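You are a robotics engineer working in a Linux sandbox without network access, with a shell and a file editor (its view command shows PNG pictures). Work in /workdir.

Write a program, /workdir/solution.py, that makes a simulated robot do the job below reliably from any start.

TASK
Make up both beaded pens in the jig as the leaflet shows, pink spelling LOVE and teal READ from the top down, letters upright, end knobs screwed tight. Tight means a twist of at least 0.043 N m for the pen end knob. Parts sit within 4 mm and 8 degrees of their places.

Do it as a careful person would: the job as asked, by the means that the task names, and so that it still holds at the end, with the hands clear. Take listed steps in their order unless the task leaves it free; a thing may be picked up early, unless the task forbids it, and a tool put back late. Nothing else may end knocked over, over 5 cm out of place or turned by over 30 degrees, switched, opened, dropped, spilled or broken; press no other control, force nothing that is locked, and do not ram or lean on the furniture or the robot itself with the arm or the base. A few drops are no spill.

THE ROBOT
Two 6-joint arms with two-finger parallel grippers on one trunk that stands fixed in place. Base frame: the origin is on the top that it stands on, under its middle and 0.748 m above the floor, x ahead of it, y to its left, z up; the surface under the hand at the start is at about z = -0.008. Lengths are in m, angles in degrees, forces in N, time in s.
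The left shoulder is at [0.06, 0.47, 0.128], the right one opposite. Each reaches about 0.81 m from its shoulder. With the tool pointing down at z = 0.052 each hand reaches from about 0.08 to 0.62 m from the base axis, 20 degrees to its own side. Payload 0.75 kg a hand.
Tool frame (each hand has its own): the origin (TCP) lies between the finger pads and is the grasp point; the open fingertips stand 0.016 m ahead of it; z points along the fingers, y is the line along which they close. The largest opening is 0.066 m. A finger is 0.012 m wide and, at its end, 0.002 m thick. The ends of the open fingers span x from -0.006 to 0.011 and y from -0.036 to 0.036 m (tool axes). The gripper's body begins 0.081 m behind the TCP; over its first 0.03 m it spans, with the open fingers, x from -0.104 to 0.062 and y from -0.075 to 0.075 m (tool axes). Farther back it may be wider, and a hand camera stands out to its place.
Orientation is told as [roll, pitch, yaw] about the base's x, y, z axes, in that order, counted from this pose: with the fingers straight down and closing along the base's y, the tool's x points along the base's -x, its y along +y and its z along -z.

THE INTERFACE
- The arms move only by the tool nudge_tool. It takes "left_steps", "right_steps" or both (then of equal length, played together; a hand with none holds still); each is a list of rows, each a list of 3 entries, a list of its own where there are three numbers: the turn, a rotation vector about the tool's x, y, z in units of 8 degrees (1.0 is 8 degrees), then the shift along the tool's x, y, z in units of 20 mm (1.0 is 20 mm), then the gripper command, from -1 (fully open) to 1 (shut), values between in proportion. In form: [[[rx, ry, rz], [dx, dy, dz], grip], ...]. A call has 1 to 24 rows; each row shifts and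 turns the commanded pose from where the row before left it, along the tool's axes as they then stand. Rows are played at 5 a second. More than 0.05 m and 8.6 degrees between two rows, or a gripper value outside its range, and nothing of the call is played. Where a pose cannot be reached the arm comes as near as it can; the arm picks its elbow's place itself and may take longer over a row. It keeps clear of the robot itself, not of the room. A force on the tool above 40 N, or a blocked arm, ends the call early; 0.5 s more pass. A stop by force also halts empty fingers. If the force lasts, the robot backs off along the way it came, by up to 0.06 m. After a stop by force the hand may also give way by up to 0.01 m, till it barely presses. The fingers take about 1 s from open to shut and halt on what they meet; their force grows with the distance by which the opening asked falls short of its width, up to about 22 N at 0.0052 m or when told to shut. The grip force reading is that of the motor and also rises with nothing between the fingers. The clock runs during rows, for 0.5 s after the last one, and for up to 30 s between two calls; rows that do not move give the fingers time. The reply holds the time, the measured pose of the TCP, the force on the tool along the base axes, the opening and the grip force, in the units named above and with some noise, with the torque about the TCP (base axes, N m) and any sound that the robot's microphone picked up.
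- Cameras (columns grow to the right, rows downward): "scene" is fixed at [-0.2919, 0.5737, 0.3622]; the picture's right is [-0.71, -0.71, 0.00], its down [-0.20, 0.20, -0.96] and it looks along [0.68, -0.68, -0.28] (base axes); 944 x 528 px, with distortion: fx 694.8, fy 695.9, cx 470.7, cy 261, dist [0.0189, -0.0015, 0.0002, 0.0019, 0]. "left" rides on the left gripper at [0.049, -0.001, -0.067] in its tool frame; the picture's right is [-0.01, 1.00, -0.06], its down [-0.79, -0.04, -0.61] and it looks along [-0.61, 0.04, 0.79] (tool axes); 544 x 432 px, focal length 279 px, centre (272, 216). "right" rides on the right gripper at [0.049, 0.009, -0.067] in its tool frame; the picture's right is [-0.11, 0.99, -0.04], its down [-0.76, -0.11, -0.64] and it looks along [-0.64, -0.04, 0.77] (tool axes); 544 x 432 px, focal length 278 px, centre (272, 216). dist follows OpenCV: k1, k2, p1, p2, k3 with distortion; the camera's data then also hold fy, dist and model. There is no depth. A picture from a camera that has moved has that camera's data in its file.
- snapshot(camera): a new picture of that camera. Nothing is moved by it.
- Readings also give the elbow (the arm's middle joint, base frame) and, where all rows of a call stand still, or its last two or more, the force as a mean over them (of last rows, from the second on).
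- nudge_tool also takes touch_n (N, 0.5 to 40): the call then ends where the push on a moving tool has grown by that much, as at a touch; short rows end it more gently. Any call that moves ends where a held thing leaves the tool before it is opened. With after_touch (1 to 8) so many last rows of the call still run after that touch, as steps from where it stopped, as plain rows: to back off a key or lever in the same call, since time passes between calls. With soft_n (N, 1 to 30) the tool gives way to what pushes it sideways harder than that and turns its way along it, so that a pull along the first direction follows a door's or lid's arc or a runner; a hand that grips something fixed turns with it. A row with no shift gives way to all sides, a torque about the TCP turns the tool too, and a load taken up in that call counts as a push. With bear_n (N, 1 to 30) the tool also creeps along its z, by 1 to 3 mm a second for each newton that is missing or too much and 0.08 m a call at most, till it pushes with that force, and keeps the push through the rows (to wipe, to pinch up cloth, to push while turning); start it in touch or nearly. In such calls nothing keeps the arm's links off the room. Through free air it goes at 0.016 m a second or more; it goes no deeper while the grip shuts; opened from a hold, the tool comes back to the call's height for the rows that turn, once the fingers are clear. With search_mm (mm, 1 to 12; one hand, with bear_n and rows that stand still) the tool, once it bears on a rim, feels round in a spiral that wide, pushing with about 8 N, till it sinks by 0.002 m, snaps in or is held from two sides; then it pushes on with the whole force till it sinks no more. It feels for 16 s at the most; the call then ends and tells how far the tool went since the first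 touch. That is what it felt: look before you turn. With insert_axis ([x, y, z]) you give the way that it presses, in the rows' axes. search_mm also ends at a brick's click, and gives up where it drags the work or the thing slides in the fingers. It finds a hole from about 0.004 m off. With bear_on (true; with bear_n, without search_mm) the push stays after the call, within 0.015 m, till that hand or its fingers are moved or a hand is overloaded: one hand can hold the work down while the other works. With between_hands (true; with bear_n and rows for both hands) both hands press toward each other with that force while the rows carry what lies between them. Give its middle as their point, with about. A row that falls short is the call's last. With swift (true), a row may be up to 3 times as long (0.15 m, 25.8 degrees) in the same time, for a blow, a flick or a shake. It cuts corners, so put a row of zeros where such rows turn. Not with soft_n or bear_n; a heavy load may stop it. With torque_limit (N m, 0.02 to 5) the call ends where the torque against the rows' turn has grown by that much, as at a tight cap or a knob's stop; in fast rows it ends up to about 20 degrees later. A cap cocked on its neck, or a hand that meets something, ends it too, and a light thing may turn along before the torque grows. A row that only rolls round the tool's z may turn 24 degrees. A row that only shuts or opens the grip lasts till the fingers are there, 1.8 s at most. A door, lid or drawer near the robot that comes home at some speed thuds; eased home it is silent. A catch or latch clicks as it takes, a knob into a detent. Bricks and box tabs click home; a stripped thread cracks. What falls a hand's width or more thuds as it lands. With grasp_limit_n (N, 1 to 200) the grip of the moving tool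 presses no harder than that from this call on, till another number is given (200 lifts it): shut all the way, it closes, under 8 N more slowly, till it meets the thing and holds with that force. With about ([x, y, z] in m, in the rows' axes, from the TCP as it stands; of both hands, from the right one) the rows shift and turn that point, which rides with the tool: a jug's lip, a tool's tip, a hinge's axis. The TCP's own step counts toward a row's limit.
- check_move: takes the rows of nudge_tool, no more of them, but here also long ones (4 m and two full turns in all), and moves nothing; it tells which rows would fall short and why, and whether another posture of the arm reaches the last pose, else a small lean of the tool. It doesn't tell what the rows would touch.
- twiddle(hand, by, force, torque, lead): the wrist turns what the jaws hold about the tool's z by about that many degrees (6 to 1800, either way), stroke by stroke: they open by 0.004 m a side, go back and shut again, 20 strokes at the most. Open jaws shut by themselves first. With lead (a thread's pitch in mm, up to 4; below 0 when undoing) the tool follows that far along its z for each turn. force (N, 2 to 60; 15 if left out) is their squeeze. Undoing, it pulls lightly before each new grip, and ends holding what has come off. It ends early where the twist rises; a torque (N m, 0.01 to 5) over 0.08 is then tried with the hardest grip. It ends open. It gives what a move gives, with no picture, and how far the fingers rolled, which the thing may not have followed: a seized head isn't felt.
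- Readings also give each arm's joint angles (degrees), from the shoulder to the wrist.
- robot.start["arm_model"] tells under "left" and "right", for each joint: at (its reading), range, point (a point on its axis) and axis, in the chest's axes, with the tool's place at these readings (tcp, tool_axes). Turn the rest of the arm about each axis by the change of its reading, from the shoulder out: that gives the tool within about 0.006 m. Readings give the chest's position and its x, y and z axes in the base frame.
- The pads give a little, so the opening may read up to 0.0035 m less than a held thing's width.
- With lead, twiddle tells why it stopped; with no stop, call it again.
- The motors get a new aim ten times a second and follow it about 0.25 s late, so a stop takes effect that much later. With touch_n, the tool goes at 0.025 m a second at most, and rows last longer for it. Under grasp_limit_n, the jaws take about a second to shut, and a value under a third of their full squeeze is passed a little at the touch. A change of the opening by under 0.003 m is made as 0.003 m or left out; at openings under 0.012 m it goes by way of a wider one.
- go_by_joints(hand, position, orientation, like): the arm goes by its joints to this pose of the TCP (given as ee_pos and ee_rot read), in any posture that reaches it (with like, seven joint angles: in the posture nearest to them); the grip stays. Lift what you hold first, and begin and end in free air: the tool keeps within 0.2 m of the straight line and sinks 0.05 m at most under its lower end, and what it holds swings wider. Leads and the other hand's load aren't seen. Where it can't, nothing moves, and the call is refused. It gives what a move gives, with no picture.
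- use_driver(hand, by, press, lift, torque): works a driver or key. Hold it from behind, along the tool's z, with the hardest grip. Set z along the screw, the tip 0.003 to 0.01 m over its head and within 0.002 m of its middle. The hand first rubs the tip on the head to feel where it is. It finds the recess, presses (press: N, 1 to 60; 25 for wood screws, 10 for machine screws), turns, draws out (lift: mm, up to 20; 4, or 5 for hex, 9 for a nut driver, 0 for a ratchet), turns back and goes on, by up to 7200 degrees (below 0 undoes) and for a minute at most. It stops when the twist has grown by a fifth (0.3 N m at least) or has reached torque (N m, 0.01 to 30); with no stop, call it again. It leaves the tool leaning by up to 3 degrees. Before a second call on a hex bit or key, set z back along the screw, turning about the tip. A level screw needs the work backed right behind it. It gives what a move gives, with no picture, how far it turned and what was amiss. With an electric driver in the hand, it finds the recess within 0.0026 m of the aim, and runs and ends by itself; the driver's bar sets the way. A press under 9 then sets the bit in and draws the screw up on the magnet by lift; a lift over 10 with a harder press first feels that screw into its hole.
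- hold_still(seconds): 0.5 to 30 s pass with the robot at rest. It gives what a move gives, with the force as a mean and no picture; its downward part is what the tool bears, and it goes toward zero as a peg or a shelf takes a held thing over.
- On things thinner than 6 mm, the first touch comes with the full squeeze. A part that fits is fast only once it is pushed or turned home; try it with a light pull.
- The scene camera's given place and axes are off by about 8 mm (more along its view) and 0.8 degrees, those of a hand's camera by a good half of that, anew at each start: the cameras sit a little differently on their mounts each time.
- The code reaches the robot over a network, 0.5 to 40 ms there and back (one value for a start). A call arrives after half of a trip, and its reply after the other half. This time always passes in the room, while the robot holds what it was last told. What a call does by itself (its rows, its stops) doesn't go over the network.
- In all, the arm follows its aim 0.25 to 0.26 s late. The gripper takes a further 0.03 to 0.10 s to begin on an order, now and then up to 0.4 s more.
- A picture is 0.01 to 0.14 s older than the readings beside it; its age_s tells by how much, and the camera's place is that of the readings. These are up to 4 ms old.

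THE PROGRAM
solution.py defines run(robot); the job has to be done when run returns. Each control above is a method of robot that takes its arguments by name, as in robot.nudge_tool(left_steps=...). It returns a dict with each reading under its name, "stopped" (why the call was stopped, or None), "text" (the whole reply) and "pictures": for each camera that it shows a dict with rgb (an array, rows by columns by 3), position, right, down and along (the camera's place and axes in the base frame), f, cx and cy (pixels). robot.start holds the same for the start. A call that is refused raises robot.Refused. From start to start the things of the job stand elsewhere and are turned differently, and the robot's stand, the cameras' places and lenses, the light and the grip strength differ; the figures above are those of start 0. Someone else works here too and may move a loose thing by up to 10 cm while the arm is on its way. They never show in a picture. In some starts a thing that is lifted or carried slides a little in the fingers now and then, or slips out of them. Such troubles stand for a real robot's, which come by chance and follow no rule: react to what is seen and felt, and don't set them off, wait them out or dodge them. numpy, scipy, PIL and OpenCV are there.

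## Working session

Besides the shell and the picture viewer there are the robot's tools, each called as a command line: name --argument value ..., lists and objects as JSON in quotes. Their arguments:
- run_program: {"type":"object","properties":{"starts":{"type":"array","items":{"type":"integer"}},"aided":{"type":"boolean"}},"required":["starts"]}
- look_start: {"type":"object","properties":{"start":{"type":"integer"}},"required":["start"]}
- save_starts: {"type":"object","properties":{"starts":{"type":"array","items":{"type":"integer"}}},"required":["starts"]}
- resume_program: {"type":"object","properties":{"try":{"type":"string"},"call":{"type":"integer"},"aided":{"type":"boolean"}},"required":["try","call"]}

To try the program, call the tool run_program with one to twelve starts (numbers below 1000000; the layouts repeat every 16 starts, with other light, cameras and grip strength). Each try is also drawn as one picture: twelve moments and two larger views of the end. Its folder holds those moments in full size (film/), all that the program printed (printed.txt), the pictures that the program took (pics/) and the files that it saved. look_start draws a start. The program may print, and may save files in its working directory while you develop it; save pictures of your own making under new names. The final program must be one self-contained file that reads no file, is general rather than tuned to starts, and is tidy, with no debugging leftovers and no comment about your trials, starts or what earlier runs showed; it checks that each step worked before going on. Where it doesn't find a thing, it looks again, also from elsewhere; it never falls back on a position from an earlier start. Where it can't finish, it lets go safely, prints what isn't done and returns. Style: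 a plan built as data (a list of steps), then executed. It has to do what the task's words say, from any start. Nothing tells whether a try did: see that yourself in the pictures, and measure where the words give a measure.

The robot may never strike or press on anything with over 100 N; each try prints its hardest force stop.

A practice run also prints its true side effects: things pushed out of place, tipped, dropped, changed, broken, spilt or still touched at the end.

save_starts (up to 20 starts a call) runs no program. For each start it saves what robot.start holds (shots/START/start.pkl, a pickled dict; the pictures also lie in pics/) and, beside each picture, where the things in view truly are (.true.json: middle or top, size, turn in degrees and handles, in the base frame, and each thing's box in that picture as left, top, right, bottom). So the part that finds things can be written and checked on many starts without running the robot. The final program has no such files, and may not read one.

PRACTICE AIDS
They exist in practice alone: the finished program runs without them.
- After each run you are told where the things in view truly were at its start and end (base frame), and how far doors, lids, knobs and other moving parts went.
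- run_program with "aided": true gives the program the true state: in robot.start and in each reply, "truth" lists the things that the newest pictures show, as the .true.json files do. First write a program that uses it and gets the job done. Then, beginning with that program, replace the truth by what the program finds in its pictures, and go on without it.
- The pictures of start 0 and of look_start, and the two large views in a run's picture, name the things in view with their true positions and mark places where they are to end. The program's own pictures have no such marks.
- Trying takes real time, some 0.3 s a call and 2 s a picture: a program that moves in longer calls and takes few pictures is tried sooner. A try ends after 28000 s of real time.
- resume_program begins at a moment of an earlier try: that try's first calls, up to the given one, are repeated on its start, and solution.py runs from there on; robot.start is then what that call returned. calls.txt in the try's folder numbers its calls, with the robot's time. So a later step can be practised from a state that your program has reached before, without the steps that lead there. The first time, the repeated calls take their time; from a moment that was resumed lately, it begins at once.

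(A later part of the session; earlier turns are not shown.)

```bash
cd /workdir && cat src/40_arm.py src/50_calib.py
```

```text
# ---------------------------------------------------------------- one arm

# A joint follows its command only once that leads or trails it by about this much.
PLAY = DEG * np.array([[-0.16, -0.9, -0.38, -0.05, -0.18, -0.15],
                       [0.16, 0.4, 0.38, 0.05, 0.1, 0.15]])
# How large the errors of an arm may be: of its joints, its foot's place and its camera's seat.
ERROR_SIGMA = np.r_[DEG * np.array([0.9, 0.5, 0.4, 3, 2, 3]),
                    MM * np.array([4, 4, 1.5]), DEG * np.array([0.25, 0.25, 0.1]),
                    MM * np.array([0.4, 0.4, 0.8]), DEG * np.array([0.15, 0.2, 0.1])]
FULL_OPENING = 0.066
# Balls (x, y, z, radius in the tool frame) that cover the hand, and one finger when shut.
HAND_BALLS = MM * np.array([[51, 0, -73, 16], [-90, 0, -115, 32], [-45, 0, -120, 22],
                            *([0, y, -88, 24] for y in (-61, -30, 0, 30, 61)),
                            [0, 0, -120, 30], [0, 0, -155, 38], [0, 0, -200, 42]])
FINGER_BALLS = MM * np.array([[1, 1, 14, 3], [6, 1, 14, 3], [-1, 2.5, 8, 4.5], [6, 2.5, 8, 4.5],
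                              [-2, 5, 0, 6.5], [6, 5, 0, 6.5], [1, 7, -12, 13], [0, 12, -28, 18],
                              [0, 16, -50, 27]])
GAZE = np.array([-0.37, 0, 0.93])      # where the camera sees past the fingers, tool frame


def camera_pose(picture):
    return frame(np.array(picture["position"]), np.array(picture["along"]),
                 np.array(picture["right"]))


class Arm:
    """Moves one arm and knows, once calibrated, where its tool and camera truly are."""

    def __init__(self, robot, hand):
        self.robot, self.hand = robot, hand
        self.errors = np.zeros(len(ERROR_SIGMA))
        self.play, self.lead = PLAY.copy(), np.zeros(6)
        self.balance = np.ones(3)
        self.load = np.zeros((0, 4))
        self.note(robot.start)
        self.opening = self.width
        self.told_mount = inv(forward(hand, self.q)) @ camera_pose(self.picture())
        self.mount = self.told_mount

    def picture(self):
        return self.robot.snapshot(camera=self.hand)["pictures"][self.hand]

    def note(self, reply):
        def reading(name):
            return np.array(reply[f"{self.hand}_{name}"])

        roll, pitch, yaw = DEG * reading("ee_rot")
        told = (shift(reading("ee_pos")) @ turn("z", yaw) @ turn("y", pitch) @ turn("x", roll)
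                @ turn("y", np.pi))
        self.q = inverse(self.hand, told)
        self.width = float(reading("gripper_width"))
        self.force = reading("ft_force")
        self.reply = reply

    def look(self):
        picture = self.picture()
        self.q = inverse(self.hand, camera_pose(picture) @ inv(self.told_mount))
        return View(picture, self)

    def pose_at(self, q, errors=None):
        offsets, foot, seat = np.split(self.errors if errors is None else errors, 3)
        return self.footing(foot) @ forward(self.hand, q + offsets) @ screw(seat)

    def footing(self, error):
        return shift(shoulder(self.hand)) @ screw(error) @ shift(-shoulder(self.hand))

    @property
    def pose(self):
        return self.pose_at(self.q)

    def joints_for(self, pose):
        offsets, foot, seat = np.split(self.errors, 3)
        return inverse(self.hand, inv(self.footing(foot)) @ pose @ inv(screw(seat))) - offsets

    def reaches(self, pose):
        return joint_room(self.joints_for(pose)) > 0

    def balls(self, q, opening=None):
        """Middles (..., count, 3) and radii of balls that cover the arm.

        The hand is taken as it is now, with its load, or else empty at the given opening.
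        """
        upper, elbow, wrist, tcp = links(self.hand, q + self.errors[:6])
        finger = FINGER_BALLS + [0, (opening or max(self.opening, self.width)) / 2, 0, 0]
        balls = np.vstack([HAND_BALLS, finger, finger * [1, -1, 1, 1], *([] if opening else [self.load])])
        parts = np.linspace(0.2, 1, 5)
        middles = [tcp[..., :3, :3] @ balls[:, :3].T + tcp[..., :3, 3:]]
        middles += [a[..., :3, 3:] * (1 - parts) + b[..., :3, 3:] * parts
                    for a, b in ((wrist, elbow), (elbow, upper))]
        middles = np.swapaxes(np.concatenate(middles, -1), -1, -2)
        return carry(self.footing(self.errors[6:12]), middles), np.r_[balls[:, 3], [0.05] * 10]

    def aimed_at(self, target, distance, heading, lean, roll=0.0):
        """The tool pose from which the camera sees a point clear of the fingers."""
        pose = hand_pose(np.zeros(3), heading, lean) @ turn("z", roll)
        return shift(target - carry(pose, self.mount[:3, 3] + distance * GAZE)) @ pose

    def bearing(self, point):
        return heading_of(point - shoulder(self.hand))

    def send(self, rows, **options):
        """Plays rows of (turn, shift)."""
        grip = float(np.clip(1 - 2 * self.opening / FULL_OPENING, -1, 1))
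        steps = [[(row[:3] / (8 * DEG)).tolist(), (row[3:] / 0.02).tolist(), grip] for row in rows]
        for first in range(0, len(steps), 24):
            options[f"{self.hand}_steps"] = steps[first:first + 24]
            try:
                self.note(self.robot.nudge_tool(**options))
            except self.robot.Refused as refusal:
                raise Trouble(refusal) from refusal
            if self.reply["stopped"]:
                self.lead = np.zeros(6)
                raise Trouble(self.reply["stopped"])

    def follow(self, path, stride=0.035, rest=2, **options):
        """Goes through joint postures, leading each joint by its play."""
        aims, at, lead = [self.q + self.lead], self.q, self.lead
        for q in path:
            lead = np.where(abs(q - at) < 0.02 * DEG, lead, np.where(q < at, *self.play))
            probe = forward(self.hand, np.linspace(aims[-1], q + lead, 9))
            moves = np.array([pose_error(b, a) for a, b in zip(probe, probe[1:])])
            count = max(8 * norm(moves[:, :3], axis=1).max() / stride,
                        8 * norm(moves[:, 3:], axis=1).max() / (7.5 * DEG),
                        abs(q - at).max() / (10 * DEG))
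            aims += list(np.linspace(aims[-1], q + lead, int(count) + 2)[1:])
            at = q
        poses = forward(self.hand, np.array(aims))
        rows = [np.r_[rotvec(step), step[:3, 3]] for step in inv(poses[:-1]) @ poses[1:]]
        self.lead = lead
        self.send(rows + [np.zeros(6)] * rest, **options)

    def line_to(self, goal):
        """Joint postures along the straight way to a pose."""
        start = self.pose
        error = pose_error(goal, start)
        count = int(max(norm(error[:3]) / 0.015, norm(error[3:]) / (6 * DEG))) + 1
        path = []
        for part in np.arange(1, count + 1) / count:
            pose = screw(np.r_[0, 0, 0, part * error[3:]]) @ start
            pose[:3, 3] = start[:3, 3] + part * error[:3]
            path.append(self.joints_for(pose))
        return path

    def slide(self, goal, stride=0.016, **options):
        self.follow(self.line_to(goal), stride, **options)

    def correct(self, goal, slack, **options):
        """One small move toward a pose that spares the joints with much play from reversing.

        slack tells how much each of the six errors (base axes, at the fingertips) matters.
        """
        pose = self.pose @ shift(TIPS)
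        error = pose_error(goal @ shift(TIPS), pose) / slack
        jacobian = np.array([pose_error(self.pose_at(self.q + step) @ shift(TIPS), pose)
                             for step in 1e-4 * np.eye(6)]).T / 1e-4 / slack[:, None]
        choices, band = [], np.ptp(self.play, axis=0)
        for frozen in itertools.product((0, 1), repeat=3):
            stiff = np.diag(0.7 / DEG + 1e5 * np.r_[frozen, 0, 0, 0])
            move = np.linalg.solve(jacobian.T @ jacobian + stiff ** 2, jacobian.T @ error)
            reverses = (move * self.lead <= 0) & (abs(move) > 0.02 * DEG)
            doubt = norm(jacobian, axis=0) * 0.15 * band * reverses
            choices.append((norm(jacobian @ move - error) ** 2 + doubt @ doubt, move, reverses))
        _, move, reverses = min(choices, key=lambda choice: choice[0])
        aim = self.q + move
        self.follow([aim], 0.008, **options)
        band += 0.15 * reverses * np.sign(move) * (aim - self.q)
        self.play = PLAY * np.clip(band / np.ptp(PLAY, axis=0), 0.3, 1.8)

    def settle(self, goal, across=0.5 * MM, height=1.5 * MM, rounds=8):
        """Creeps to a pose till the fingertips are within the tolerances; gives the last view."""
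        slack = np.r_[across, across, height, np.full(3, 1.0 * DEG)]
        for _ in range(rounds):
            if self.force[2] > 18:
                raise Trouble(f"the {self.hand} hand bears on something")
            view = self.look()
            error = pose_error(goal @ shift(TIPS), self.pose @ shift(TIPS))
            if norm(error[:2]) < across and abs(error[2]) < height and norm(error[3:]) < 1.5 * DEG:
                return view
            self.correct(goal, slack)
        return self.look()

    def grip(self, opening, **options):
        self.opening = opening
        self.send([np.zeros(6)] * 2, **options)

    def twist(self, count):
        """The torque against a clockwise roll of the tool, as the mean of some readings."""
        torques = [self.robot.hold_still(seconds=0.5)[f"{self.hand}_wrist_torque"]
                   for _ in range(count)]
        return -np.mean(torques, 0) @ forward(self.hand, self.q)[:3, 2]


# ---------------------------------------------------------------- calibration

def fit_mount(arm, views):
    """Finds where the camera truly sits, and its colour cast, from the fingers in its views."""
    whole = np.ones(views[0].raw.shape[:2], np.float32)
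    sights = [Sight(view, FINGERS[side], whole, "black") for view in views for side in FINGERS]

    def poses(x):
        tool = inv(arm.told_mount @ screw(x))
        return [tool @ shift(side * view.width / 2 * EY) for view in views for side in FINGERS]

    sigma = np.r_[4 * MM, 4 * MM, 6 * MM, np.full(3, 0.35 * DEG)]
    fits = [fit_shapes(sights, poses, np.r_[0, down, 0, 0, 0, 0], sigma,
                       (24, 24, 16, 16, 10, 10, 6, 6, 4, 3, 2, 2), np.zeros(6))
            for down in (0, -5 * MM, 5 * MM)]
    fit = max(fits, key=Fit.share)
    arm.mount = arm.told_mount @ screw(fit.x)
    grey = np.mean([np.median(view.rgb[cv2.erode(1 - view.clear(), np.ones((15, 15))) > 0], 0)
                    for view in views], 0)
    arm.balance = grey.mean() / grey
    return fit.share()


def jig_pose(numbers):
    """Pose of the jig, size included, from x, y, z, heading and size."""
    return shift(numbers[:3]) @ turn("z", numbers[3]) @ scaled(numbers[4])


JIG_PARTS = [(PLATE_SHAPE, None, np.eye(4))] + [
    part for paint, y in SOCKET_Y.items()
    for part in ((LABEL, paint, shift([LABEL_X, y, 0])), (SOCKET, "gold", shift(y * EY)))]


def jig_sights(view, jig):
    sockets = [carry(jig @ shift(y * EY), SOCKET_HULL) for y in SOCKET_Y.values()]
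    free, behind = view.clear(), view.clear(sockets)
    return [Sight(view, shape, free if shape is SOCKET else behind, paint)
            for shape, paint, _ in JIG_PARTS]


def label_pairs(view):
    """Guesses of the jig from pink and teal patches that lie as its two labels do."""
    places = {}
    for paint in SOCKET_Y:
        mask = np.uint8((view.tint(paint) > 0.5) & (view.clear() > 0))
        mask = cv2.morphologyEx(mask, cv2.MORPH_CLOSE, np.ones((5, 5), np.uint8))
        boxes = [cv2.minAreaRect(np.float32(view.on_level(patch, PLATE[1, 2])[:, :2]))
                 for patch in patches(mask, 40)]
        places[paint] = [np.array(middle) for middle, size, _ in boxes
                         if 0.03 < max(size) < 0.062 and 0.007 < min(size) < 0.026]
    for pink, teal in itertools.product(places["pink"], places["teal"]):
        size = norm(pink - teal) / (2 * SOCKET_Y["pink"])
        if 0.75 < size < 1.3:
            numbers = np.r_[(pink + teal) / 2, 0, wrap(heading_of(pink - teal) - 90 * DEG), size]
            numbers[:3] = carry(jig_pose(numbers), -LABEL_X * EX)
            yield jig_pose(numbers)


def spot_jig(view, expected=None):
    """The best match of the jig in one picture: its share of edges and its seeming pose."""
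    best = (0.0, None)
    to_camera = inv(view.pose)
    for jig in [*label_pairs(view), *([] if expected is None else [expected])]:
        fit = fit_shapes(jig_sights(view, jig),
                         lambda x: [to_camera @ jig @ screw(x) @ at for _, _, at in JIG_PARTS],
                         np.zeros(6), np.r_[np.full(3, 0.01), np.full(3, 5 * DEG)],
                         (8, 8, 6, 6, 4, 4, 3, 2, 2))
        share = min(fit.share(), 1.3 * fit.share([2]), 1.3 * fit.share([4]))
        if share > best[0]:
            best = (share, jig @ screw(fit.x))
    return best


def fit_arms(spotted):
    """Calibrates the arms on views of the jig, given with its seeming poses; gives its numbers."""
    arms = list(dict.fromkeys(view.arm for view, _ in spotted))
    marks = np.vstack([PLATE_HULL[1::2]] + [[0, y, SOCKET_TOP] for y in SOCKET_Y.values()])
    pixels = [view.project(carry(seeming, marks)) for view, seeming in spotted]
    first = spotted[0][0].pose @ spotted[0][1]
    prior = np.r_[first[:2, 3], 0, heading_of(first[:, 0]), 1, np.tile(0 * ERROR_SIGMA, len(arms))]
    sigma = np.r_[0.05, 0.05, 0.02, 0.3, 0.06, np.tile(ERROR_SIGMA, len(arms))]

    def jigs(x):
        errors = dict(zip(arms, x[5:].reshape(len(arms), -1)))
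        return [inv(view.arm.pose_at(view.q, errors[view.arm]) @ view.arm.mount) @ jig_pose(x)
                for view, _ in spotted]

    def misfit(change):
        gaps = [view.project(carry(jig, marks)) - seen
                for (view, _), jig, seen in zip(spotted, jigs(prior + sigma * change), pixels)]
        return np.r_[np.ravel(gaps), change]

    rough = least_squares(misfit, np.zeros(len(prior)), loss="soft_l1", f_scale=2, ftol=1e-4).x
    guess = prior + sigma * rough
    for arm, errors in zip(arms, guess[5:].reshape(len(arms), -1)):
        arm.errors = errors
    fit = fit_shapes([sight for view, _ in spotted for sight in jig_sights(view, jig_pose(guess))],
                     lambda x: [jig @ at for jig in jigs(x) for _, _, at in JIG_PARTS],
                     guess, sigma, (4, 3, 2, 2), prior)
    for arm, errors in zip(arms, fit.x[5:].reshape(len(arms), -1)):
        arm.errors = errors
    return fit
```

```bash
cd /workdir && cat src/60_bench.py src/65_table.py
```

```text
# ---------------------------------------------------------------- the bench

SURVEY = [(0.1, 0.22), (0.24, 0.1), (0.38, 0.13), (0.4, 0.33), (0.26, 0.3), (0.22, 0.44)]
REST_JOINTS = DEG * np.array([-12, -38, 112, 0, 100, 0])
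CLUTTER = 0.032        # nothing loose on the table is higher than this
FRONT = 0.46           # the leaflets stand beyond this, or beyond a part that lies there
BERTH = 0.015          # the room that a free move keeps


def spread_out(postures, count):
    """Indices of so many postures that differ the most, in the order of a short tour."""
    apart = norm((postures[:, None] - postures) * [3, 2, 2, 1, 1.5, 0.7], axis=-1)
    chosen = [0]
    while len(chosen) < min(count, len(postures)):
        chosen.append(int(apart[chosen].min(0).argmax()))
    tour = [chosen.pop(0)]
    while chosen:
        tour.append(chosen.pop(int(apart[tour[-1], chosen].argmin())))
    return tour


def gap_between(moving, fixed):
    """The least distance between two sets of balls, for each posture of the first."""
    distances = norm(moving[0][..., None, :] - fixed[0], axis=-1)
    return (distances - moving[1][:, None] - fixed[1]).min((-2, -1))


class Bench:
    """Both arms and the fixed things round them; moves the arms clear of all that."""

    def __init__(self, robot):
        self.robot = robot
        self.arms = [Arm(robot, hand) for hand in SIDE]
        self.jig, self.level, self.size = None, 0.0, 1.0
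        self.open_places = [np.zeros(3)]
        self.tops = dict.fromkeys(SOCKET_Y, SOCKET_TOP)

    def other(self, arm):
        return self.arms[1 - self.arms.index(arm)]

    def socket(self, paint, height=0.0):
        """A point on a socket's axis, at a nominal height above the table."""
        return carry(self.jig, np.array([0, SOCKET_Y[paint], height]))

    def jig_gap(self, points, astride=None):
        """How far points are from the jig and its pens, but for the pen that is named."""
        if self.jig is None:
            return np.ones(points.shape[:-1])
        local = carry(inv(self.jig), points)
        gaps = [norm(local - np.clip(local, *PLATE), axis=-1)]
        for paint, top in self.tops.items():
            aside = norm(local[..., :2] - [0, SOCKET_Y[paint]], axis=-1)
            for radius, height in ((SOCKET_RADIUS, SOCKET_TOP), (10 * MM, top * (paint != astride))):
                gaps.append(np.hypot(np.maximum(aside - radius, 0),
                                     np.maximum(local[..., 2] - height, 0)))
        return self.size * np.min(gaps, 0)

    def room(self, arm, q, floor=CLUTTER, things=None, opening=None, astride=None):
        """The least distance of the arm in these postures from table, leaflet, jig and robot.

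        things are further balls to keep off; astride names a pen that is between the fingers.
        """
        middles, radii = arm.balls(q, opening)
        x, y, z = np.moveaxis(middles, -1, 0)
        front = np.max([place[0] + 0.035 - 0.4 * abs(y - place[1]) for place in self.open_places], 0)
        gaps = [z - self.level - floor, np.hypot(x, y) - np.where(z < 0.14, 0.07, 0.03),
                np.maximum(0.92 * (np.maximum(front, FRONT) + 0.4 * z - x), z - 0.26),
                self.jig_gap(middles, astride)]
        others = filter(None, (things, self.other(arm).balls(REST_JOINTS)))
        return np.min([(np.min(gaps, 0) - radii).min(-1)]
                      + [gap_between((middles, radii), balls) for balls in others], 0)

    def can_be(self, arm, pose, berth=BERTH, **limits):
        return arm.reaches(pose) and self.room(arm, arm.joints_for(pose), **limits) > berth

    def leg(self, arm, start, end, ends):
        """Postures from one to another, closer together where room is short, and the room to spare.

        Less room is asked for near the two postures at the ends of the whole way.
        """
        path = np.linspace(start, end, 3 + int(abs(end - start).max() / (1.5 * DEG)))
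        room = self.room(arm, path)
        apart = norm((forward(arm.hand, path)[:, None] - forward(arm.hand, ends))[..., :3, 3], axis=-1)
        needed = np.minimum(self.room(arm, ends) - 2 * MM + 0.08 * apart, 8 * MM).min(1)
        strides = norm(np.diff(arm.balls(path)[0], axis=0), axis=-1).max(1)
        rows = np.r_[0, np.cumsum(strides / np.clip(0.8 * room[1:], 0.005, 0.04))]
        at = np.interp(np.linspace(0, rows[-1], int(rows[-1]) + 2)[1:], rows,
                       np.linspace(0, 1, len(path)))
        return list(start + np.outer(at, end - start)), (room - needed).min()

    def route(self, arm, goal):
        """The quickest of some ways to a posture that come no nearer to things than they must."""
        def ways_out(q):
            pose = arm.pose_at(q)
            raised = [q - DEG * np.array([0, up, -up / 2, 0, 0, 0]) for up in (8, 18, 32)]
            raised += [arm.joints_for(shift(up * EZ) @ pose @ shift(-back * EZ))
                       for up, back in ((0.05, 0), (0.13, 0), (0, 0.06), (0.08, 0.08))]
            return [q] + [high for high in raised if joint_room(high) > min(joint_room(q), 0) - 3 * DEG]

        ends = np.array([arm.q, goal])
        firsts = [(q, self.leg(arm, arm.q, q, ends)) for q in ways_out(arm.q)]
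        lasts = [(q, self.leg(arm, q, goal, ends)) for q in ways_out(goal)]
        for over in ([], [np.r_[q[0], REST_JOINTS[1:3], q[3:]] for q in ends]):
            ways = []
            for (out, first), (back, last) in itertools.product(firsts, lasts):
                if min(first[1], last[1]) > 0:
                    stops = [out, *over, back]
                    legs = [first, *(self.leg(arm, a, b, ends) for a, b in zip(stops, stops[1:])), last]
                    if min(spare for _, spare in legs) > 0:
                        ways.append([q for path, _ in legs for q in path])
            if ways:
                return min(ways, key=len)
        raise Trouble(f"no clear way for the {arm.hand} arm")

    def back_off(self, arm):
        """Raises an arm that is close to something, leaning its tool where the reach ends."""
        for _ in range(8):
            if self.room(arm, arm.q) > 2 * MM:
                return
            higher = shift(0.015 * EZ) @ arm.pose
            arm.follow([arm.joints_for(higher) if arm.reaches(higher) else arm.q - 1.5 * DEG * np.eye(6)[1]], 0.008)

    def go(self, arm, pose, opening=None):
        """Takes an arm to a pose, with its fingers as narrow as may be; the other one makes way."""
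        self.rest(self.other(arm))
        if opening and opening < arm.opening:
            arm.grip(opening)
        arm.follow(self.route(arm, arm.joints_for(pose)))
        if opening and opening > arm.opening:
            arm.grip(opening)

    def rest(self, arm):
        if abs(arm.q - REST_JOINTS).max() > 4 * DEG:
            arm.follow(self.route(arm, REST_JOINTS))

    def sweep(self, arm, aside=(0, 0)):
        """Views of the arm's half of the table, taken as they are asked for."""
        for x, y in np.add(SURVEY, aside):
            for lean in (0, 15, 30):
                pose = hand_pose([x, y * SIDE[arm.hand], 0.22], 0, lean * DEG)
                if self.can_be(arm, pose, opening=FULL_OPENING):
                    self.go(arm, pose, FULL_OPENING)
                    yield arm.look()
                    break

    def set_camera(self, arm):
        for view in self.sweep(arm):
            arm.grip(0.03)
            narrow = arm.look()
            arm.grip(FULL_OPENING)
            if fit_mount(arm, [view, narrow]) > 0.75:
                return
        raise Trouble(f"the {arm.hand} camera does not show its fingers")

    def circle_jig(self, arm, middle):
        """Views of the jig from very different postures."""
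        for distances in ((0.19, 0.25), (0.3, 0.36)):
            poses = [arm.aimed_at(middle, distance, arm.bearing(middle) + aside * DEG, lean * DEG,
                                  roll * DEG)
                     for distance in distances for aside in (0, -45, 45)
                     for lean in (20, 0, -15, 38) for roll in (0, -60, 60, -110, 110)]
            poses = [pose for pose in poses if self.can_be(arm, pose, 0.035)]
            if len(poses) > 5:
                break
        views = []
        for i in spread_out(np.array([arm.joints_for(pose) for pose in poses]), 11) if poses else ():
            self.go(arm, poses[i])
            views.append(arm.look())
        return views

    def calibrate(self):
        """Finds the jig and sets both arms by it; gives the views of the table taken on the way."""
        def spotted(views):
            matches = [(view, *spot_jig(view, self.jig)) for view in views]
            return [(view, inv(view.pose) @ jig)
                    for view, share, jig in sorted(matches, key=lambda m: -m[1]) if share > 0.5]

        for arm in self.arms:
            self.set_camera(arm)
        for aside in ((0, 0), (0.04, 0.07), (-0.03, -0.08)):
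            survey = [view for arm in self.arms[::-1] for view in self.sweep(arm, aside)]
            seen = spotted(survey)
            if seen:
                break
        else:
            raise Trouble("the jig was not found")
        self.jig = seen[0][0].pose @ seen[0][1]
        views = [view for view, _ in seen]
        for arm in self.arms:
            views += self.circle_jig(arm, self.jig[:3, 3] + 0.02 * EZ)
        for _ in range(2):
            seen = spotted(views)
            fit = fit_arms(seen)
            self.jig, self.level, self.size = jig_pose(fit.x), fit.x[2], fit.x[4]
        if len(seen) < 6 or fit.share() < 0.5:
            raise Trouble("the views of the jig do not agree")
        DBG("calib", [sum(v.arm is a for v, _ in seen) for a in self.arms], fit.share(), fit.x[:5], fit.spread[:5] * 1000)
        return survey


# ---------------------------------------------------------------- the loose parts

LOOKALIKES = {Kind("knob", "gold"): (Kind("bead", "yellow", "A"), Kind("bead", "orange", "O"))}
SURE = {"bead": 0.68, "knob": 0.74, "barrel": 0.55}     # the mark that close views must give


@dataclass(eq=False)
class Part:
    kind: Kind
    pose: np.ndarray
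    mark: float

    @property
    def place(self):
        return self.pose[:3, 3]

    def balls(self, pose=None):
        """Middles and radii of balls that cover the part."""
        pen = [(z, 7 if abs(z) < 40 else 3) for z in range(-48, 105, 10)]
        heights, radii = MM * np.array(pen if self.kind.form == "barrel" else [(0, 10.5)]).T
        return carry(self.pose if pose is None else pose, np.outer(heights, EZ)), radii

    def gap(self, point):
        middles, radii = self.balls()
        return (norm(middles[:, :2] - point[:2], axis=1) - radii).min()


class Table:
    """Keeps track of the parts that are still to be used."""

    def __init__(self, bench, kinds):
        self.bench, self.kinds = bench, list(kinds)
        self.overview, self.parts, self.doubtful = [], [], []

    def scene(self, view):
        """A view with the mask of where the jig and its pens leave the table in sight."""
        jig, tops = self.bench.jig, self.bench.tops
        hulls = [carry(jig, PLATE_HULL)]
        for paint, y in SOCKET_Y.items():
            pen = prism_corners(polygon(14 * MM, 6), SOCKET_TOP, tops[paint])
            hulls += [carry(jig @ shift(y * EY), hull) for hull in (SOCKET_HULL, pen)]
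        return view, view.clear(hulls)

    def survey(self, views, tilts=(0,)):
        """Lists what looks like the parts; the surest kinds claim their places first."""
        self.overview = scenes = [self.scene(view) for view in views]
        self.parts, self.doubtful = [], []
        for kind in sorted(dict.fromkeys(self.kinds), key=lambda k: (k.paint == "white", k.form == "knob")):
            found = []
            for mark, pose in sightings(scenes, kind, self.bench.level, self.bench.size, tilts):
                if mark > 0.35 and all(part.gap(pose[:3, 3]) > 3 * MM for part in self.parts):
                    found.append(Part(kind, pose, mark))
                    share = self.measure(found[-1], showing(scenes, kind, pose) or scenes)
                    astray = max(norm(pose[:3, 3] - self.bench.jig[:3, 3]) - 0.35, 0)
                    found[-1].mark = 0.6 * mark + 0.4 * share - astray
            found.sort(key=lambda part: -part.mark)
            self.parts += found[:self.kinds.count(kind)]
            self.doubtful += found[self.kinds.count(kind):]

    def measure(self, part, scenes):
        """Sets a part's pose by its edges in some views; gives the share of them that is found."""
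        sights = [sight_of(view, part.kind, clear) for view, clear in scenes]
        if part.kind.form != "barrel":
            sigma = [4, 4, 0.5, 0.1, 0.1, 10 if part.kind.form == "bead" or on_side(part.pose) else 0.1]
            part.pose, fit = fit_pose(sights, part.pose, sigma, reaches=(5, 4, 3, 3, 2, 2))
            return fit.share()
        part.pose, fit = fit_pose(sights, part.pose, [5, 5, 5, 1, 6, 0.1], part.pose, (8, 6, 4, 3, 2, 2))
        part.pose = max((part.pose, part.pose @ turn("y", np.pi)),
                        key=lambda pen: find_rod_end(scenes, pen, 0.06, np.full(3, 2 * MM))[1])
        return fit.share()

    def things(self, but=None):
        balls = [part.balls() for part in self.parts if part is not but]
        return [np.concatenate(column) for column in zip(*balls)] if balls else None

    def look_at(self, place):
        """Two scenes of a place from different sides, past the jig where that can be done."""
        bench, outlooks = self.bench, []
        for arm in sorted(bench.arms, key=lambda arm: norm(place - shoulder(arm.hand))):
            for distance, lean, aside in itertools.product((0.16, 0.21), (20, 35, 5, -10),
                                                           (0, -30, 30, -60, 60)):
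                pose = arm.aimed_at(place, distance, arm.bearing(place) + aside * DEG, lean * DEG)
                if bench.can_be(arm, pose, 0.01, opening=0.05):
                    ray = pose[:3, :3] @ GAZE
                    past = bench.jig_gap(place - np.outer(np.arange(0.02, distance, 0.005), ray)).min()
                    outlooks.append((max(12 - past / MM, 0) + 0.03 * len(outlooks), arm, pose, ray))
        pairs = [pair for pair in itertools.combinations(outlooks, 2) if pair[0][1] is pair[1][1]]
        scenes = []
        for _, arm, pose, _ in min(pairs, default=(), key=lambda pair: (
                pair[0][0] + pair[1][0] - 12 * min(angle_between(pair[0][3], pair[1][3]), 30 * DEG))):
            bench.go(arm, pose, 0.05)
            scenes.append(self.scene(arm.look()))
        return scenes

    def examine(self, kind, pose, scenes):
        """The way of lying at about this place that agrees best with close views."""
        def marked(tilt):
            poses = [pose] if kind.form == "barrel" else list(
                ways_to_lie(kind, pose[:3, 3], self.bench.level, self.bench.size, (tilt,)))
            part = Part(kind, max((judge(view, kind, poses, clear, 4 * MM) for view, clear in scenes),
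                                  key=lambda result: result[0])[1], 0)
            share = self.measure(part, scenes)
            likeness = np.mean([judge(view, kind, [part.pose], clear, MM)[0] for view, clear in scenes])
            part.mark = 0.7 * likeness + 0.3 * share - 0.04 * (tilt > 0)
            DBG("  examine", kind, tilt, part.place, likeness, share)
            return part

        scenes = showing(scenes, kind, pose) or scenes
        return max(map(marked, (0,) if kind.form == "barrel" else (0, 90, 180)), key=lambda part: part.mark)

    def confirm(self, kind, place):
        """The part of a kind that close views show at or near a place, or None."""
        scenes = self.look_at(place)
        found = sightings(scenes, kind, self.bench.level, self.bench.size, (0, 90))
        for mark, pose in sorted(found, key=lambda found: max(norm(found[1][:3, 3] - place), 0.025)):
            if mark > 0.5:
                part = self.examine(kind, pose, scenes)
                rivals = [self.examine(rival, pose, scenes).mark for rival in LOOKALIKES.get(kind, ())]
                DBG("confirm", kind, part.place, tilt_of(part.pose) / DEG, part.mark, rivals)
                if part.mark > SURE[kind.form] and max(rivals, default=0) < 0.65:
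                    return part
        return None

    def find(self, kind, order):
        """Looks where a part was last seen, and if need be over the whole table.

        Of like parts, that with the lowest order(part) is looked at first.
        """
        for aside in (None, (0, 0), (0.04, 0.07), (-0.04, -0.08)):
            if aside:
                self.survey([view for arm in self.bench.arms for view in self.bench.sweep(arm, aside)], (0, 90))
            for guess in (sorted((part for part in self.parts if part.kind == kind), key=order)
                          + [part for part in self.doubtful if part.kind == kind][:4]):
                part = self.confirm(kind, guess.place)
                (self.parts if guess in self.parts else self.doubtful).remove(guess)
                if part:
                    self.parts = [other for other in self.parts if other.gap(part.place) > 0] + [part]
                    self.bench.open_places.append(part.place.copy())
                    return part
        raise Trouble(f"the {kind} was not found")

    def bare(self, spot, scenes):
        """Whether these views show nothing but table round a spot."""
        grid = spot + np.c_[np.mgrid[-32:33:1.5, -32:33:1.5].reshape(2, -1).T * MM, np.zeros(44 ** 2)]
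        busy = []
        for view, clear in scenes:
            pixels = view.pixels(grid)
            if sample(clear, pixels).mean() > 0.9:
                slope = norm([sample(image, pixels) for image in view.slopes], axis=(0, 2))
                busy.append(np.mean(slope > 0.08 * np.median(sample(view.rgb, pixels))))
        return min(busy, default=1) < 0.004

    def free_spots(self):
        """Places to put a part down, those that both arms reach first."""
        bench = self.bench
        spots = [np.array([x, y, bench.level]) for x in np.arange(0.16, 0.41, 0.04)
                 for y in np.arange(-0.32, 0.33, 0.04)]
        for spot in sorted(spots, key=lambda spot: norm(spot - [0.2, bench.jig[1, 3] / 4, 0])):
            local = carry(inv(bench.jig), spot)
            if (norm(local - np.clip(local, *PLATE)) > 0.06
                    and all(part.gap(spot) > 0.035 for part in self.parts) and self.bare(spot, self.overview)):
                yield spot
```

```bash
cd /workdir && cat src/70_hands.py
```

```text
# ---------------------------------------------------------------- taking and holding

GAP = 0.026            # the opening with which a part is taken and left
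EASY = 12              # the strain up to which a hold is used without looking for another way
LEANS = {"bead": (25, 35, 15, 42, 5, -15, -30), "knob": (15, 25, 5, 35, 42, -15, -30),
         "barrel": (-30, -36, -20, -10, 5)}
# Opening (mm), offset along the pads (mm) and skew (degrees) of a grasp, and what it costs.
PINCHES = ((26, 0, 0, 0), (21, 0, 0, 2), (21, 2.5, 0, 4), (21, -2.5, 0, 4),
           (23, 0, 15, 6), (23, 0, -15, 6))


def grasps(part):
    """Ways to pinch a resting part: tool pose, the part's pose once pinched, opening and cost."""
    form, size = part.kind.form, norm(part.pose[:3, 2])
    along = heading_of(part.pose[:, 2 if on_side(part.pose) else 0])
    step = 360 if form == "barrel" else 180 if on_side(part.pose) else 90 if form == "bead" else 30
    point = part.place + MM * EZ * {"bead": 0, "knob": -2, "barrel": -1}[form]
    if form == "barrel":
        point += 7 * MM * part.pose[:3, 2]
    for opening, offset, skew, cost in PINCHES:
        pinched = shift(part.place) @ turn("z", skew * DEG) @ shift(-part.place) @ part.pose
        for rank, lean in enumerate(LEANS[form]):
            for heading in along + DEG * (skew + np.arange(0, 360, step)):
                tips = point + offset * MM * turn("z", heading)[:3, 0]
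                yield hand_pose(tips, heading, lean * DEG), pinched, opening * MM * size, cost + 0.4 * rank


@dataclass
class Target:
    """Where a part is to go."""
    goals: object           # gives the part's possible poses there for its pose in the hand
    rise: float             # the height from which it is lowered
    pen: str = None         # the pen that the fingers then straddle


@dataclass
class Hold:
    """A part in a hand (or to be taken by it), with the pose at which it is to be left."""
    arm: Arm
    part: Part
    opening: float
    grasp: np.ndarray       # the tool's pose in the resting part's frame
    in_hand: np.ndarray     # the part's pose in the tool's frame
    target: Target
    goal: np.ndarray
    strain: float
    lodges: float = -np.inf     # below this height the part is on a rod or in a socket

    @property
    def pose(self):
        return self.arm.pose @ self.in_hand

    def tool_for(self, pose, rise=0.0):
        return shift(rise * EZ) @ pose @ inv(self.in_hand)


class Hands:
    """Chooses an arm and a grasp for a part, takes it and keeps an eye on it."""

    def __init__(self, bench, table):
        self.bench, self.table, self.hold = bench, table, None

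    def strain(self, arm, poses, things, opening=GAP, astride=None):
        """How awkward these tool poses are for an arm; infinite where one can't be taken."""
        postures = []
        for pose in poses:
            postures.append(arm.joints_for(pose))
            if joint_room(postures[-1]) < 1 * DEG:
                return np.inf
        room = self.bench.room(arm, np.array(postures), -2 * MM, things, opening, astride).min()
        if room < -1 * MM:
            return np.inf
        stretch = max(60 * DEG - min(q[2] for q in postures), 0)
        return (8 * MM / (room + 1.5 * MM) + 20 * DEG / min(map(joint_room, postures))
                + 6 * stretch + abs(postures[0][3]) + 0.3 * abs(postures[0][5]))

    def strain_at(self, arm, tool, target, things=None):
        """The strain of coming down to a tool pose at a target and drawing back from it."""
        poses = [shift(target.rise * EZ) @ tool, tool, tool @ shift(-target.rise * EZ)]
        return self.strain(arm, poses, things, GAP, target.pen)

    def easiest_goal(self, arm, in_hand, target, things):
        """The strain and pose of the best way for a part so held to come down on a target."""
        return min(((self.strain_at(arm, goal @ inv(in_hand), target, things), goal)
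                    for goal in target.goals(in_hand)),
                   key=lambda choice: choice[0], default=(np.inf, None))

    def choose(self, part, target, limit=np.inf):
        """The easiest hold that brings a part to a target, or None."""
        things, best = self.table.things(but=part), None
        for (tool, pinched, opening, cost), arm in itertools.product(grasps(part), self.bench.arms):
            if cost < limit:
                way_in = [tool @ shift(-back * EZ) for back in (0, 0.012, 0.025, 0.05)]
                cost += self.strain(arm, way_in + [shift(0.012 * EZ) @ tool], things, opening)
            if cost < limit:
                in_hand = inv(tool) @ pinched
                strain, goal = self.easiest_goal(arm, in_hand, target, things)
                if cost + strain < limit:
                    limit = cost + strain
                    best = Hold(arm, part, opening, inv(part.pose) @ tool, in_hand, target, goal, limit)
        return best

    def put_down_at(self, spot, part):
        """The target of leaving a part at a spot: upright, or on its side if it is upside down."""
        wanted = 90 * DEG * (part.kind.form == "barrel" or tilt_of(part.pose) > 135 * DEG)

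        def goals(in_hand):
            lean = min(DEG * np.arange(-34, 45, 2), key=lambda lean: abs(
                tilt_of(hand_pose(spot, 0, lean) @ in_hand) - wanted))
            for heading in DEG * np.arange(0, 360, 30):
                pose = hand_pose(spot, heading, lean) @ in_hand
                pose[2, 3] += spot[2] - carry(pose, part.kind.shape.corners)[:, 2].min()
                if abs(tilt_of(pose) - wanted) < 17 * DEG:
                    yield pose

        return Target(goals, 0.04)

    def can_lift(self, part, limit):
        return self.choose(part, Target(lambda in_hand: [part.pose], 0.012), limit) is not None

    def choose_relay(self, part, target, limit=np.inf):
        """A hold that moves a part to a spot from where it can be brought to its target, or None."""
        fallback = None
        for spot in itertools.islice(self.table.free_spots(), 25 * self.can_lift(part, 2 * limit)):
            hold = self.choose(part, self.put_down_at(spot, part), limit)
            if hold:
                heading = heading_of(hold.tool_for(hold.goal)[:, 1])
                upright = lying(part.kind, spot, heading, 0, spot[2], self.bench.size)
                if self.choose(Part(part.kind, hold.goal if on_side(hold.goal) else upright, 1), target, EASY):
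                    return hold
            fallback = fallback or hold
        return fallback

    def take(self, hold):
        """Closes in on a part, looking as it goes, and lifts it."""
        arm, part = hold.arm, hold.part
        DBG("take", part.kind, arm.hand, hold.opening, arm.joints_for(part.pose @ hold.grasp) / DEG, arm.joints_for(hold.tool_for(hold.goal)) / DEG, hold.strain)
        self.bench.go(arm, part.pose @ hold.grasp @ shift(-0.05 * EZ), hold.opening)
        scenes = []
        for back in (0.022, 0):
            scenes.append(self.table.scene(arm.look()))
            mark, pose = judge(scenes[-1][0], part.kind, [part.pose], scenes[-1][1], 8 * MM)
            if mark < 0.55:
                raise Trouble(f"the {part.kind} is no longer where it was")
            part.pose = pose
            share = self.table.measure(part, scenes)
            DBG("  close in", mark, share, part.place)
            tool = part.pose @ hold.grasp @ shift(-back * EZ)
            arm.slide(tool @ shift(-3 * MM * EZ))
            arm.settle(tool, *((1.5 * MM, 3 * MM) if back else (0.8 * MM, 1 * MM)))
        self.hold = hold
        arm.grip(0, grasp_limit_n=200)
        hold.in_hand = inv(arm.pose) @ tool @ hold.in_hand
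        hold.in_hand[1, 3] = 0
        self.table.parts.remove(part)
        arm.load = np.c_[part.balls(hold.in_hand)]
        self.feel(hold)
        arm.slide(shift(0.012 * EZ) @ arm.pose, 0.008)
        arm.slide(arm.pose @ shift(-0.045 * EZ))
        self.watch(hold, fresh=True)

    def feel(self, hold):
        if not 9 * MM < hold.arm.width < 18 * MM:
            raise Trouble(f"the {hold.part.kind} is not in the fingers")
        hold.part.pose = hold.pose

    def watch(self, hold, view=None, fresh=False):
        """Measures how the part sits in the fingers now; tells whether it has slid."""
        self.feel(hold)
        view = view or hold.arm.look()
        kind, clear, before, tool = hold.part.kind, view.clear(), hold.pose, hold.arm.pose
        pivot = frame(before[:3, 3], before[:3, 2], np.cross(tool[:3, 1], before[:3, 2]))
        sway, least = (2, 1 * DEG) if kind.form == "barrel" else (0.1, 4 * DEG)

        def fitted(swing):
            swung = pivot @ turn("y", swing * DEG) @ inv(pivot) @ before
            _, found = match_part(view, kind, [swung], clear, 8 * MM, level=False)
            return fit_pose([sight_of(view, kind, clear)], found, [1, 0.5, 1, sway, 5, 0.01], pivot,
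                            (6, 4, 3, 2, 2), before)

        pose, fit = fitted(0)
        if fit.share() < 0.65:
            pose, fit = max(map(fitted, (0, -8, 8, -18, 18, -30, 30)), key=lambda result: result[1].share())
        moved, ray = pose_error(pose, before), unit(before[:3, 3] - view.pose[:3, 3])
        slid = norm(np.cross(moved[:3], ray)) > 0.4 * MM or norm(moved[3:]) > least
        DBG("  watch", "SLID" * int(slid), hold.arm.width / MM, fit.share(), hold.in_hand[:3, 3] / MM, tool[:3, :3].T @ moved[:3] / MM, tool[:3, :3].T @ moved[3:] / DEG) if slid or fresh or fit.share() < 0.6 else 0
        if slid or fresh:
            hold.in_hand = inv(tool) @ pose
        if fit.share() < 0.35 or not hold.arm.reaches(hold.tool_for(hold.goal, hold.target.rise)):
            raise Trouble(f"the {kind} sits badly in the fingers")
        return slid

    def lower(self, hold, goal, stride, push=6):
        """Lowers the part to a pose unless it bears on something; gives how far it stays short."""
        arm, start = hold.arm, hold.pose[:3, 3] - goal[:3, 3]
        free, slack = arm.force[2], np.r_[0.4 * MM, 0.4 * MM, 1 * MM, np.full(3, 1 * DEG)]
        DBG; trace = []
        for _ in range(6 + int(2 * start[2] / stride)):
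            short = hold.pose[2, 3] - goal[2, 3]
            DBG; trace.append(f"{short / MM:.1f}/{norm(hold.pose[:2, 3] - goal[:2, 3] - start[:2] * short / start[2]) / MM:.1f}/{arm.force[2] - free:.0f}")
            if short < 0.6 * MM or arm.force[2] - free > push:
                break
            arm.correct(hold.tool_for(shift(start * max(short - stride, 0) / start[2]) @ goal), slack)
        DBG("  lower", *trace)
        self.feel(hold)
        return hold.pose[2, 3] - goal[2, 3]

    def let_go(self, hold):
        self.hold, hold.arm.load = None, hold.arm.load[:0]
        hold.arm.grip(GAP)

    def release(self, hold, back):
        self.let_go(hold)
        hold.arm.slide(hold.arm.pose @ shift(-back * EZ), 0.01)

    def put_down(self, hold):
        """Leaves the held part on the table at its goal."""
        self.bench.go(hold.arm, hold.tool_for(hold.goal, 0.04))
        self.watch(hold)
        hold.arm.slide(hold.tool_for(hold.goal, 6 * MM), 0.01)
        self.lower(hold, hold.goal, 2 * MM)
        self.table.parts.append(hold.part)
        self.release(hold, 0.05)

    def relay(self, part, target, limit=np.inf):
        """Moves a part to a handier spot; tells whether that could be done within a strain."""
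        hold = self.choose_relay(part, target, limit)
        if hold:
            self.take(hold)
            self.put_down(hold)
        return hold is not None

    def fetch(self, kind, target):
        """Takes a part so that it can go to a target, first moving it if that is easier."""
        for _ in range(5):
            part = self.table.find(kind, lambda part: self.choose(part, target, EASY) is None)
            hold = self.choose(part, target)
            strain = hold.strain if hold else np.inf
            if strain < EASY or not self.relay(part, target, strain - 5):
                break
        else:
            hold = None
        if not hold:
            raise Trouble(f"no hand gets at the {kind} the right way")
        self.take(hold)
        return hold

    def recover(self):
        """Frees the working arm and lays down what it holds, or notes where that has fallen."""
        hold, bench = self.hold, self.bench
        if hold and not (9 * MM < hold.arm.width < 18 * MM and hold.pose[2, 3] > hold.lodges):
            self.let_go(hold)
            hold.part.pose = lying(hold.part.kind, hold.pose[:3, 3], 0, 0, bench.level, bench.size)
            self.table.doubtful.insert(0, hold.part)
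        for arm in bench.arms:
            bench.back_off(arm)
        if self.hold:
            for spot in self.table.free_spots():
                target = self.put_down_at(spot, hold.part)
                strain, goal = self.easiest_goal(hold.arm, hold.in_hand, target, self.table.things())
                if strain < np.inf:
                    hold.target, hold.goal, hold.lodges = target, goal, -np.inf
                    return self.put_down(hold)
            raise Trouble(f"there is no room to lay the {hold.part.kind} down")
```

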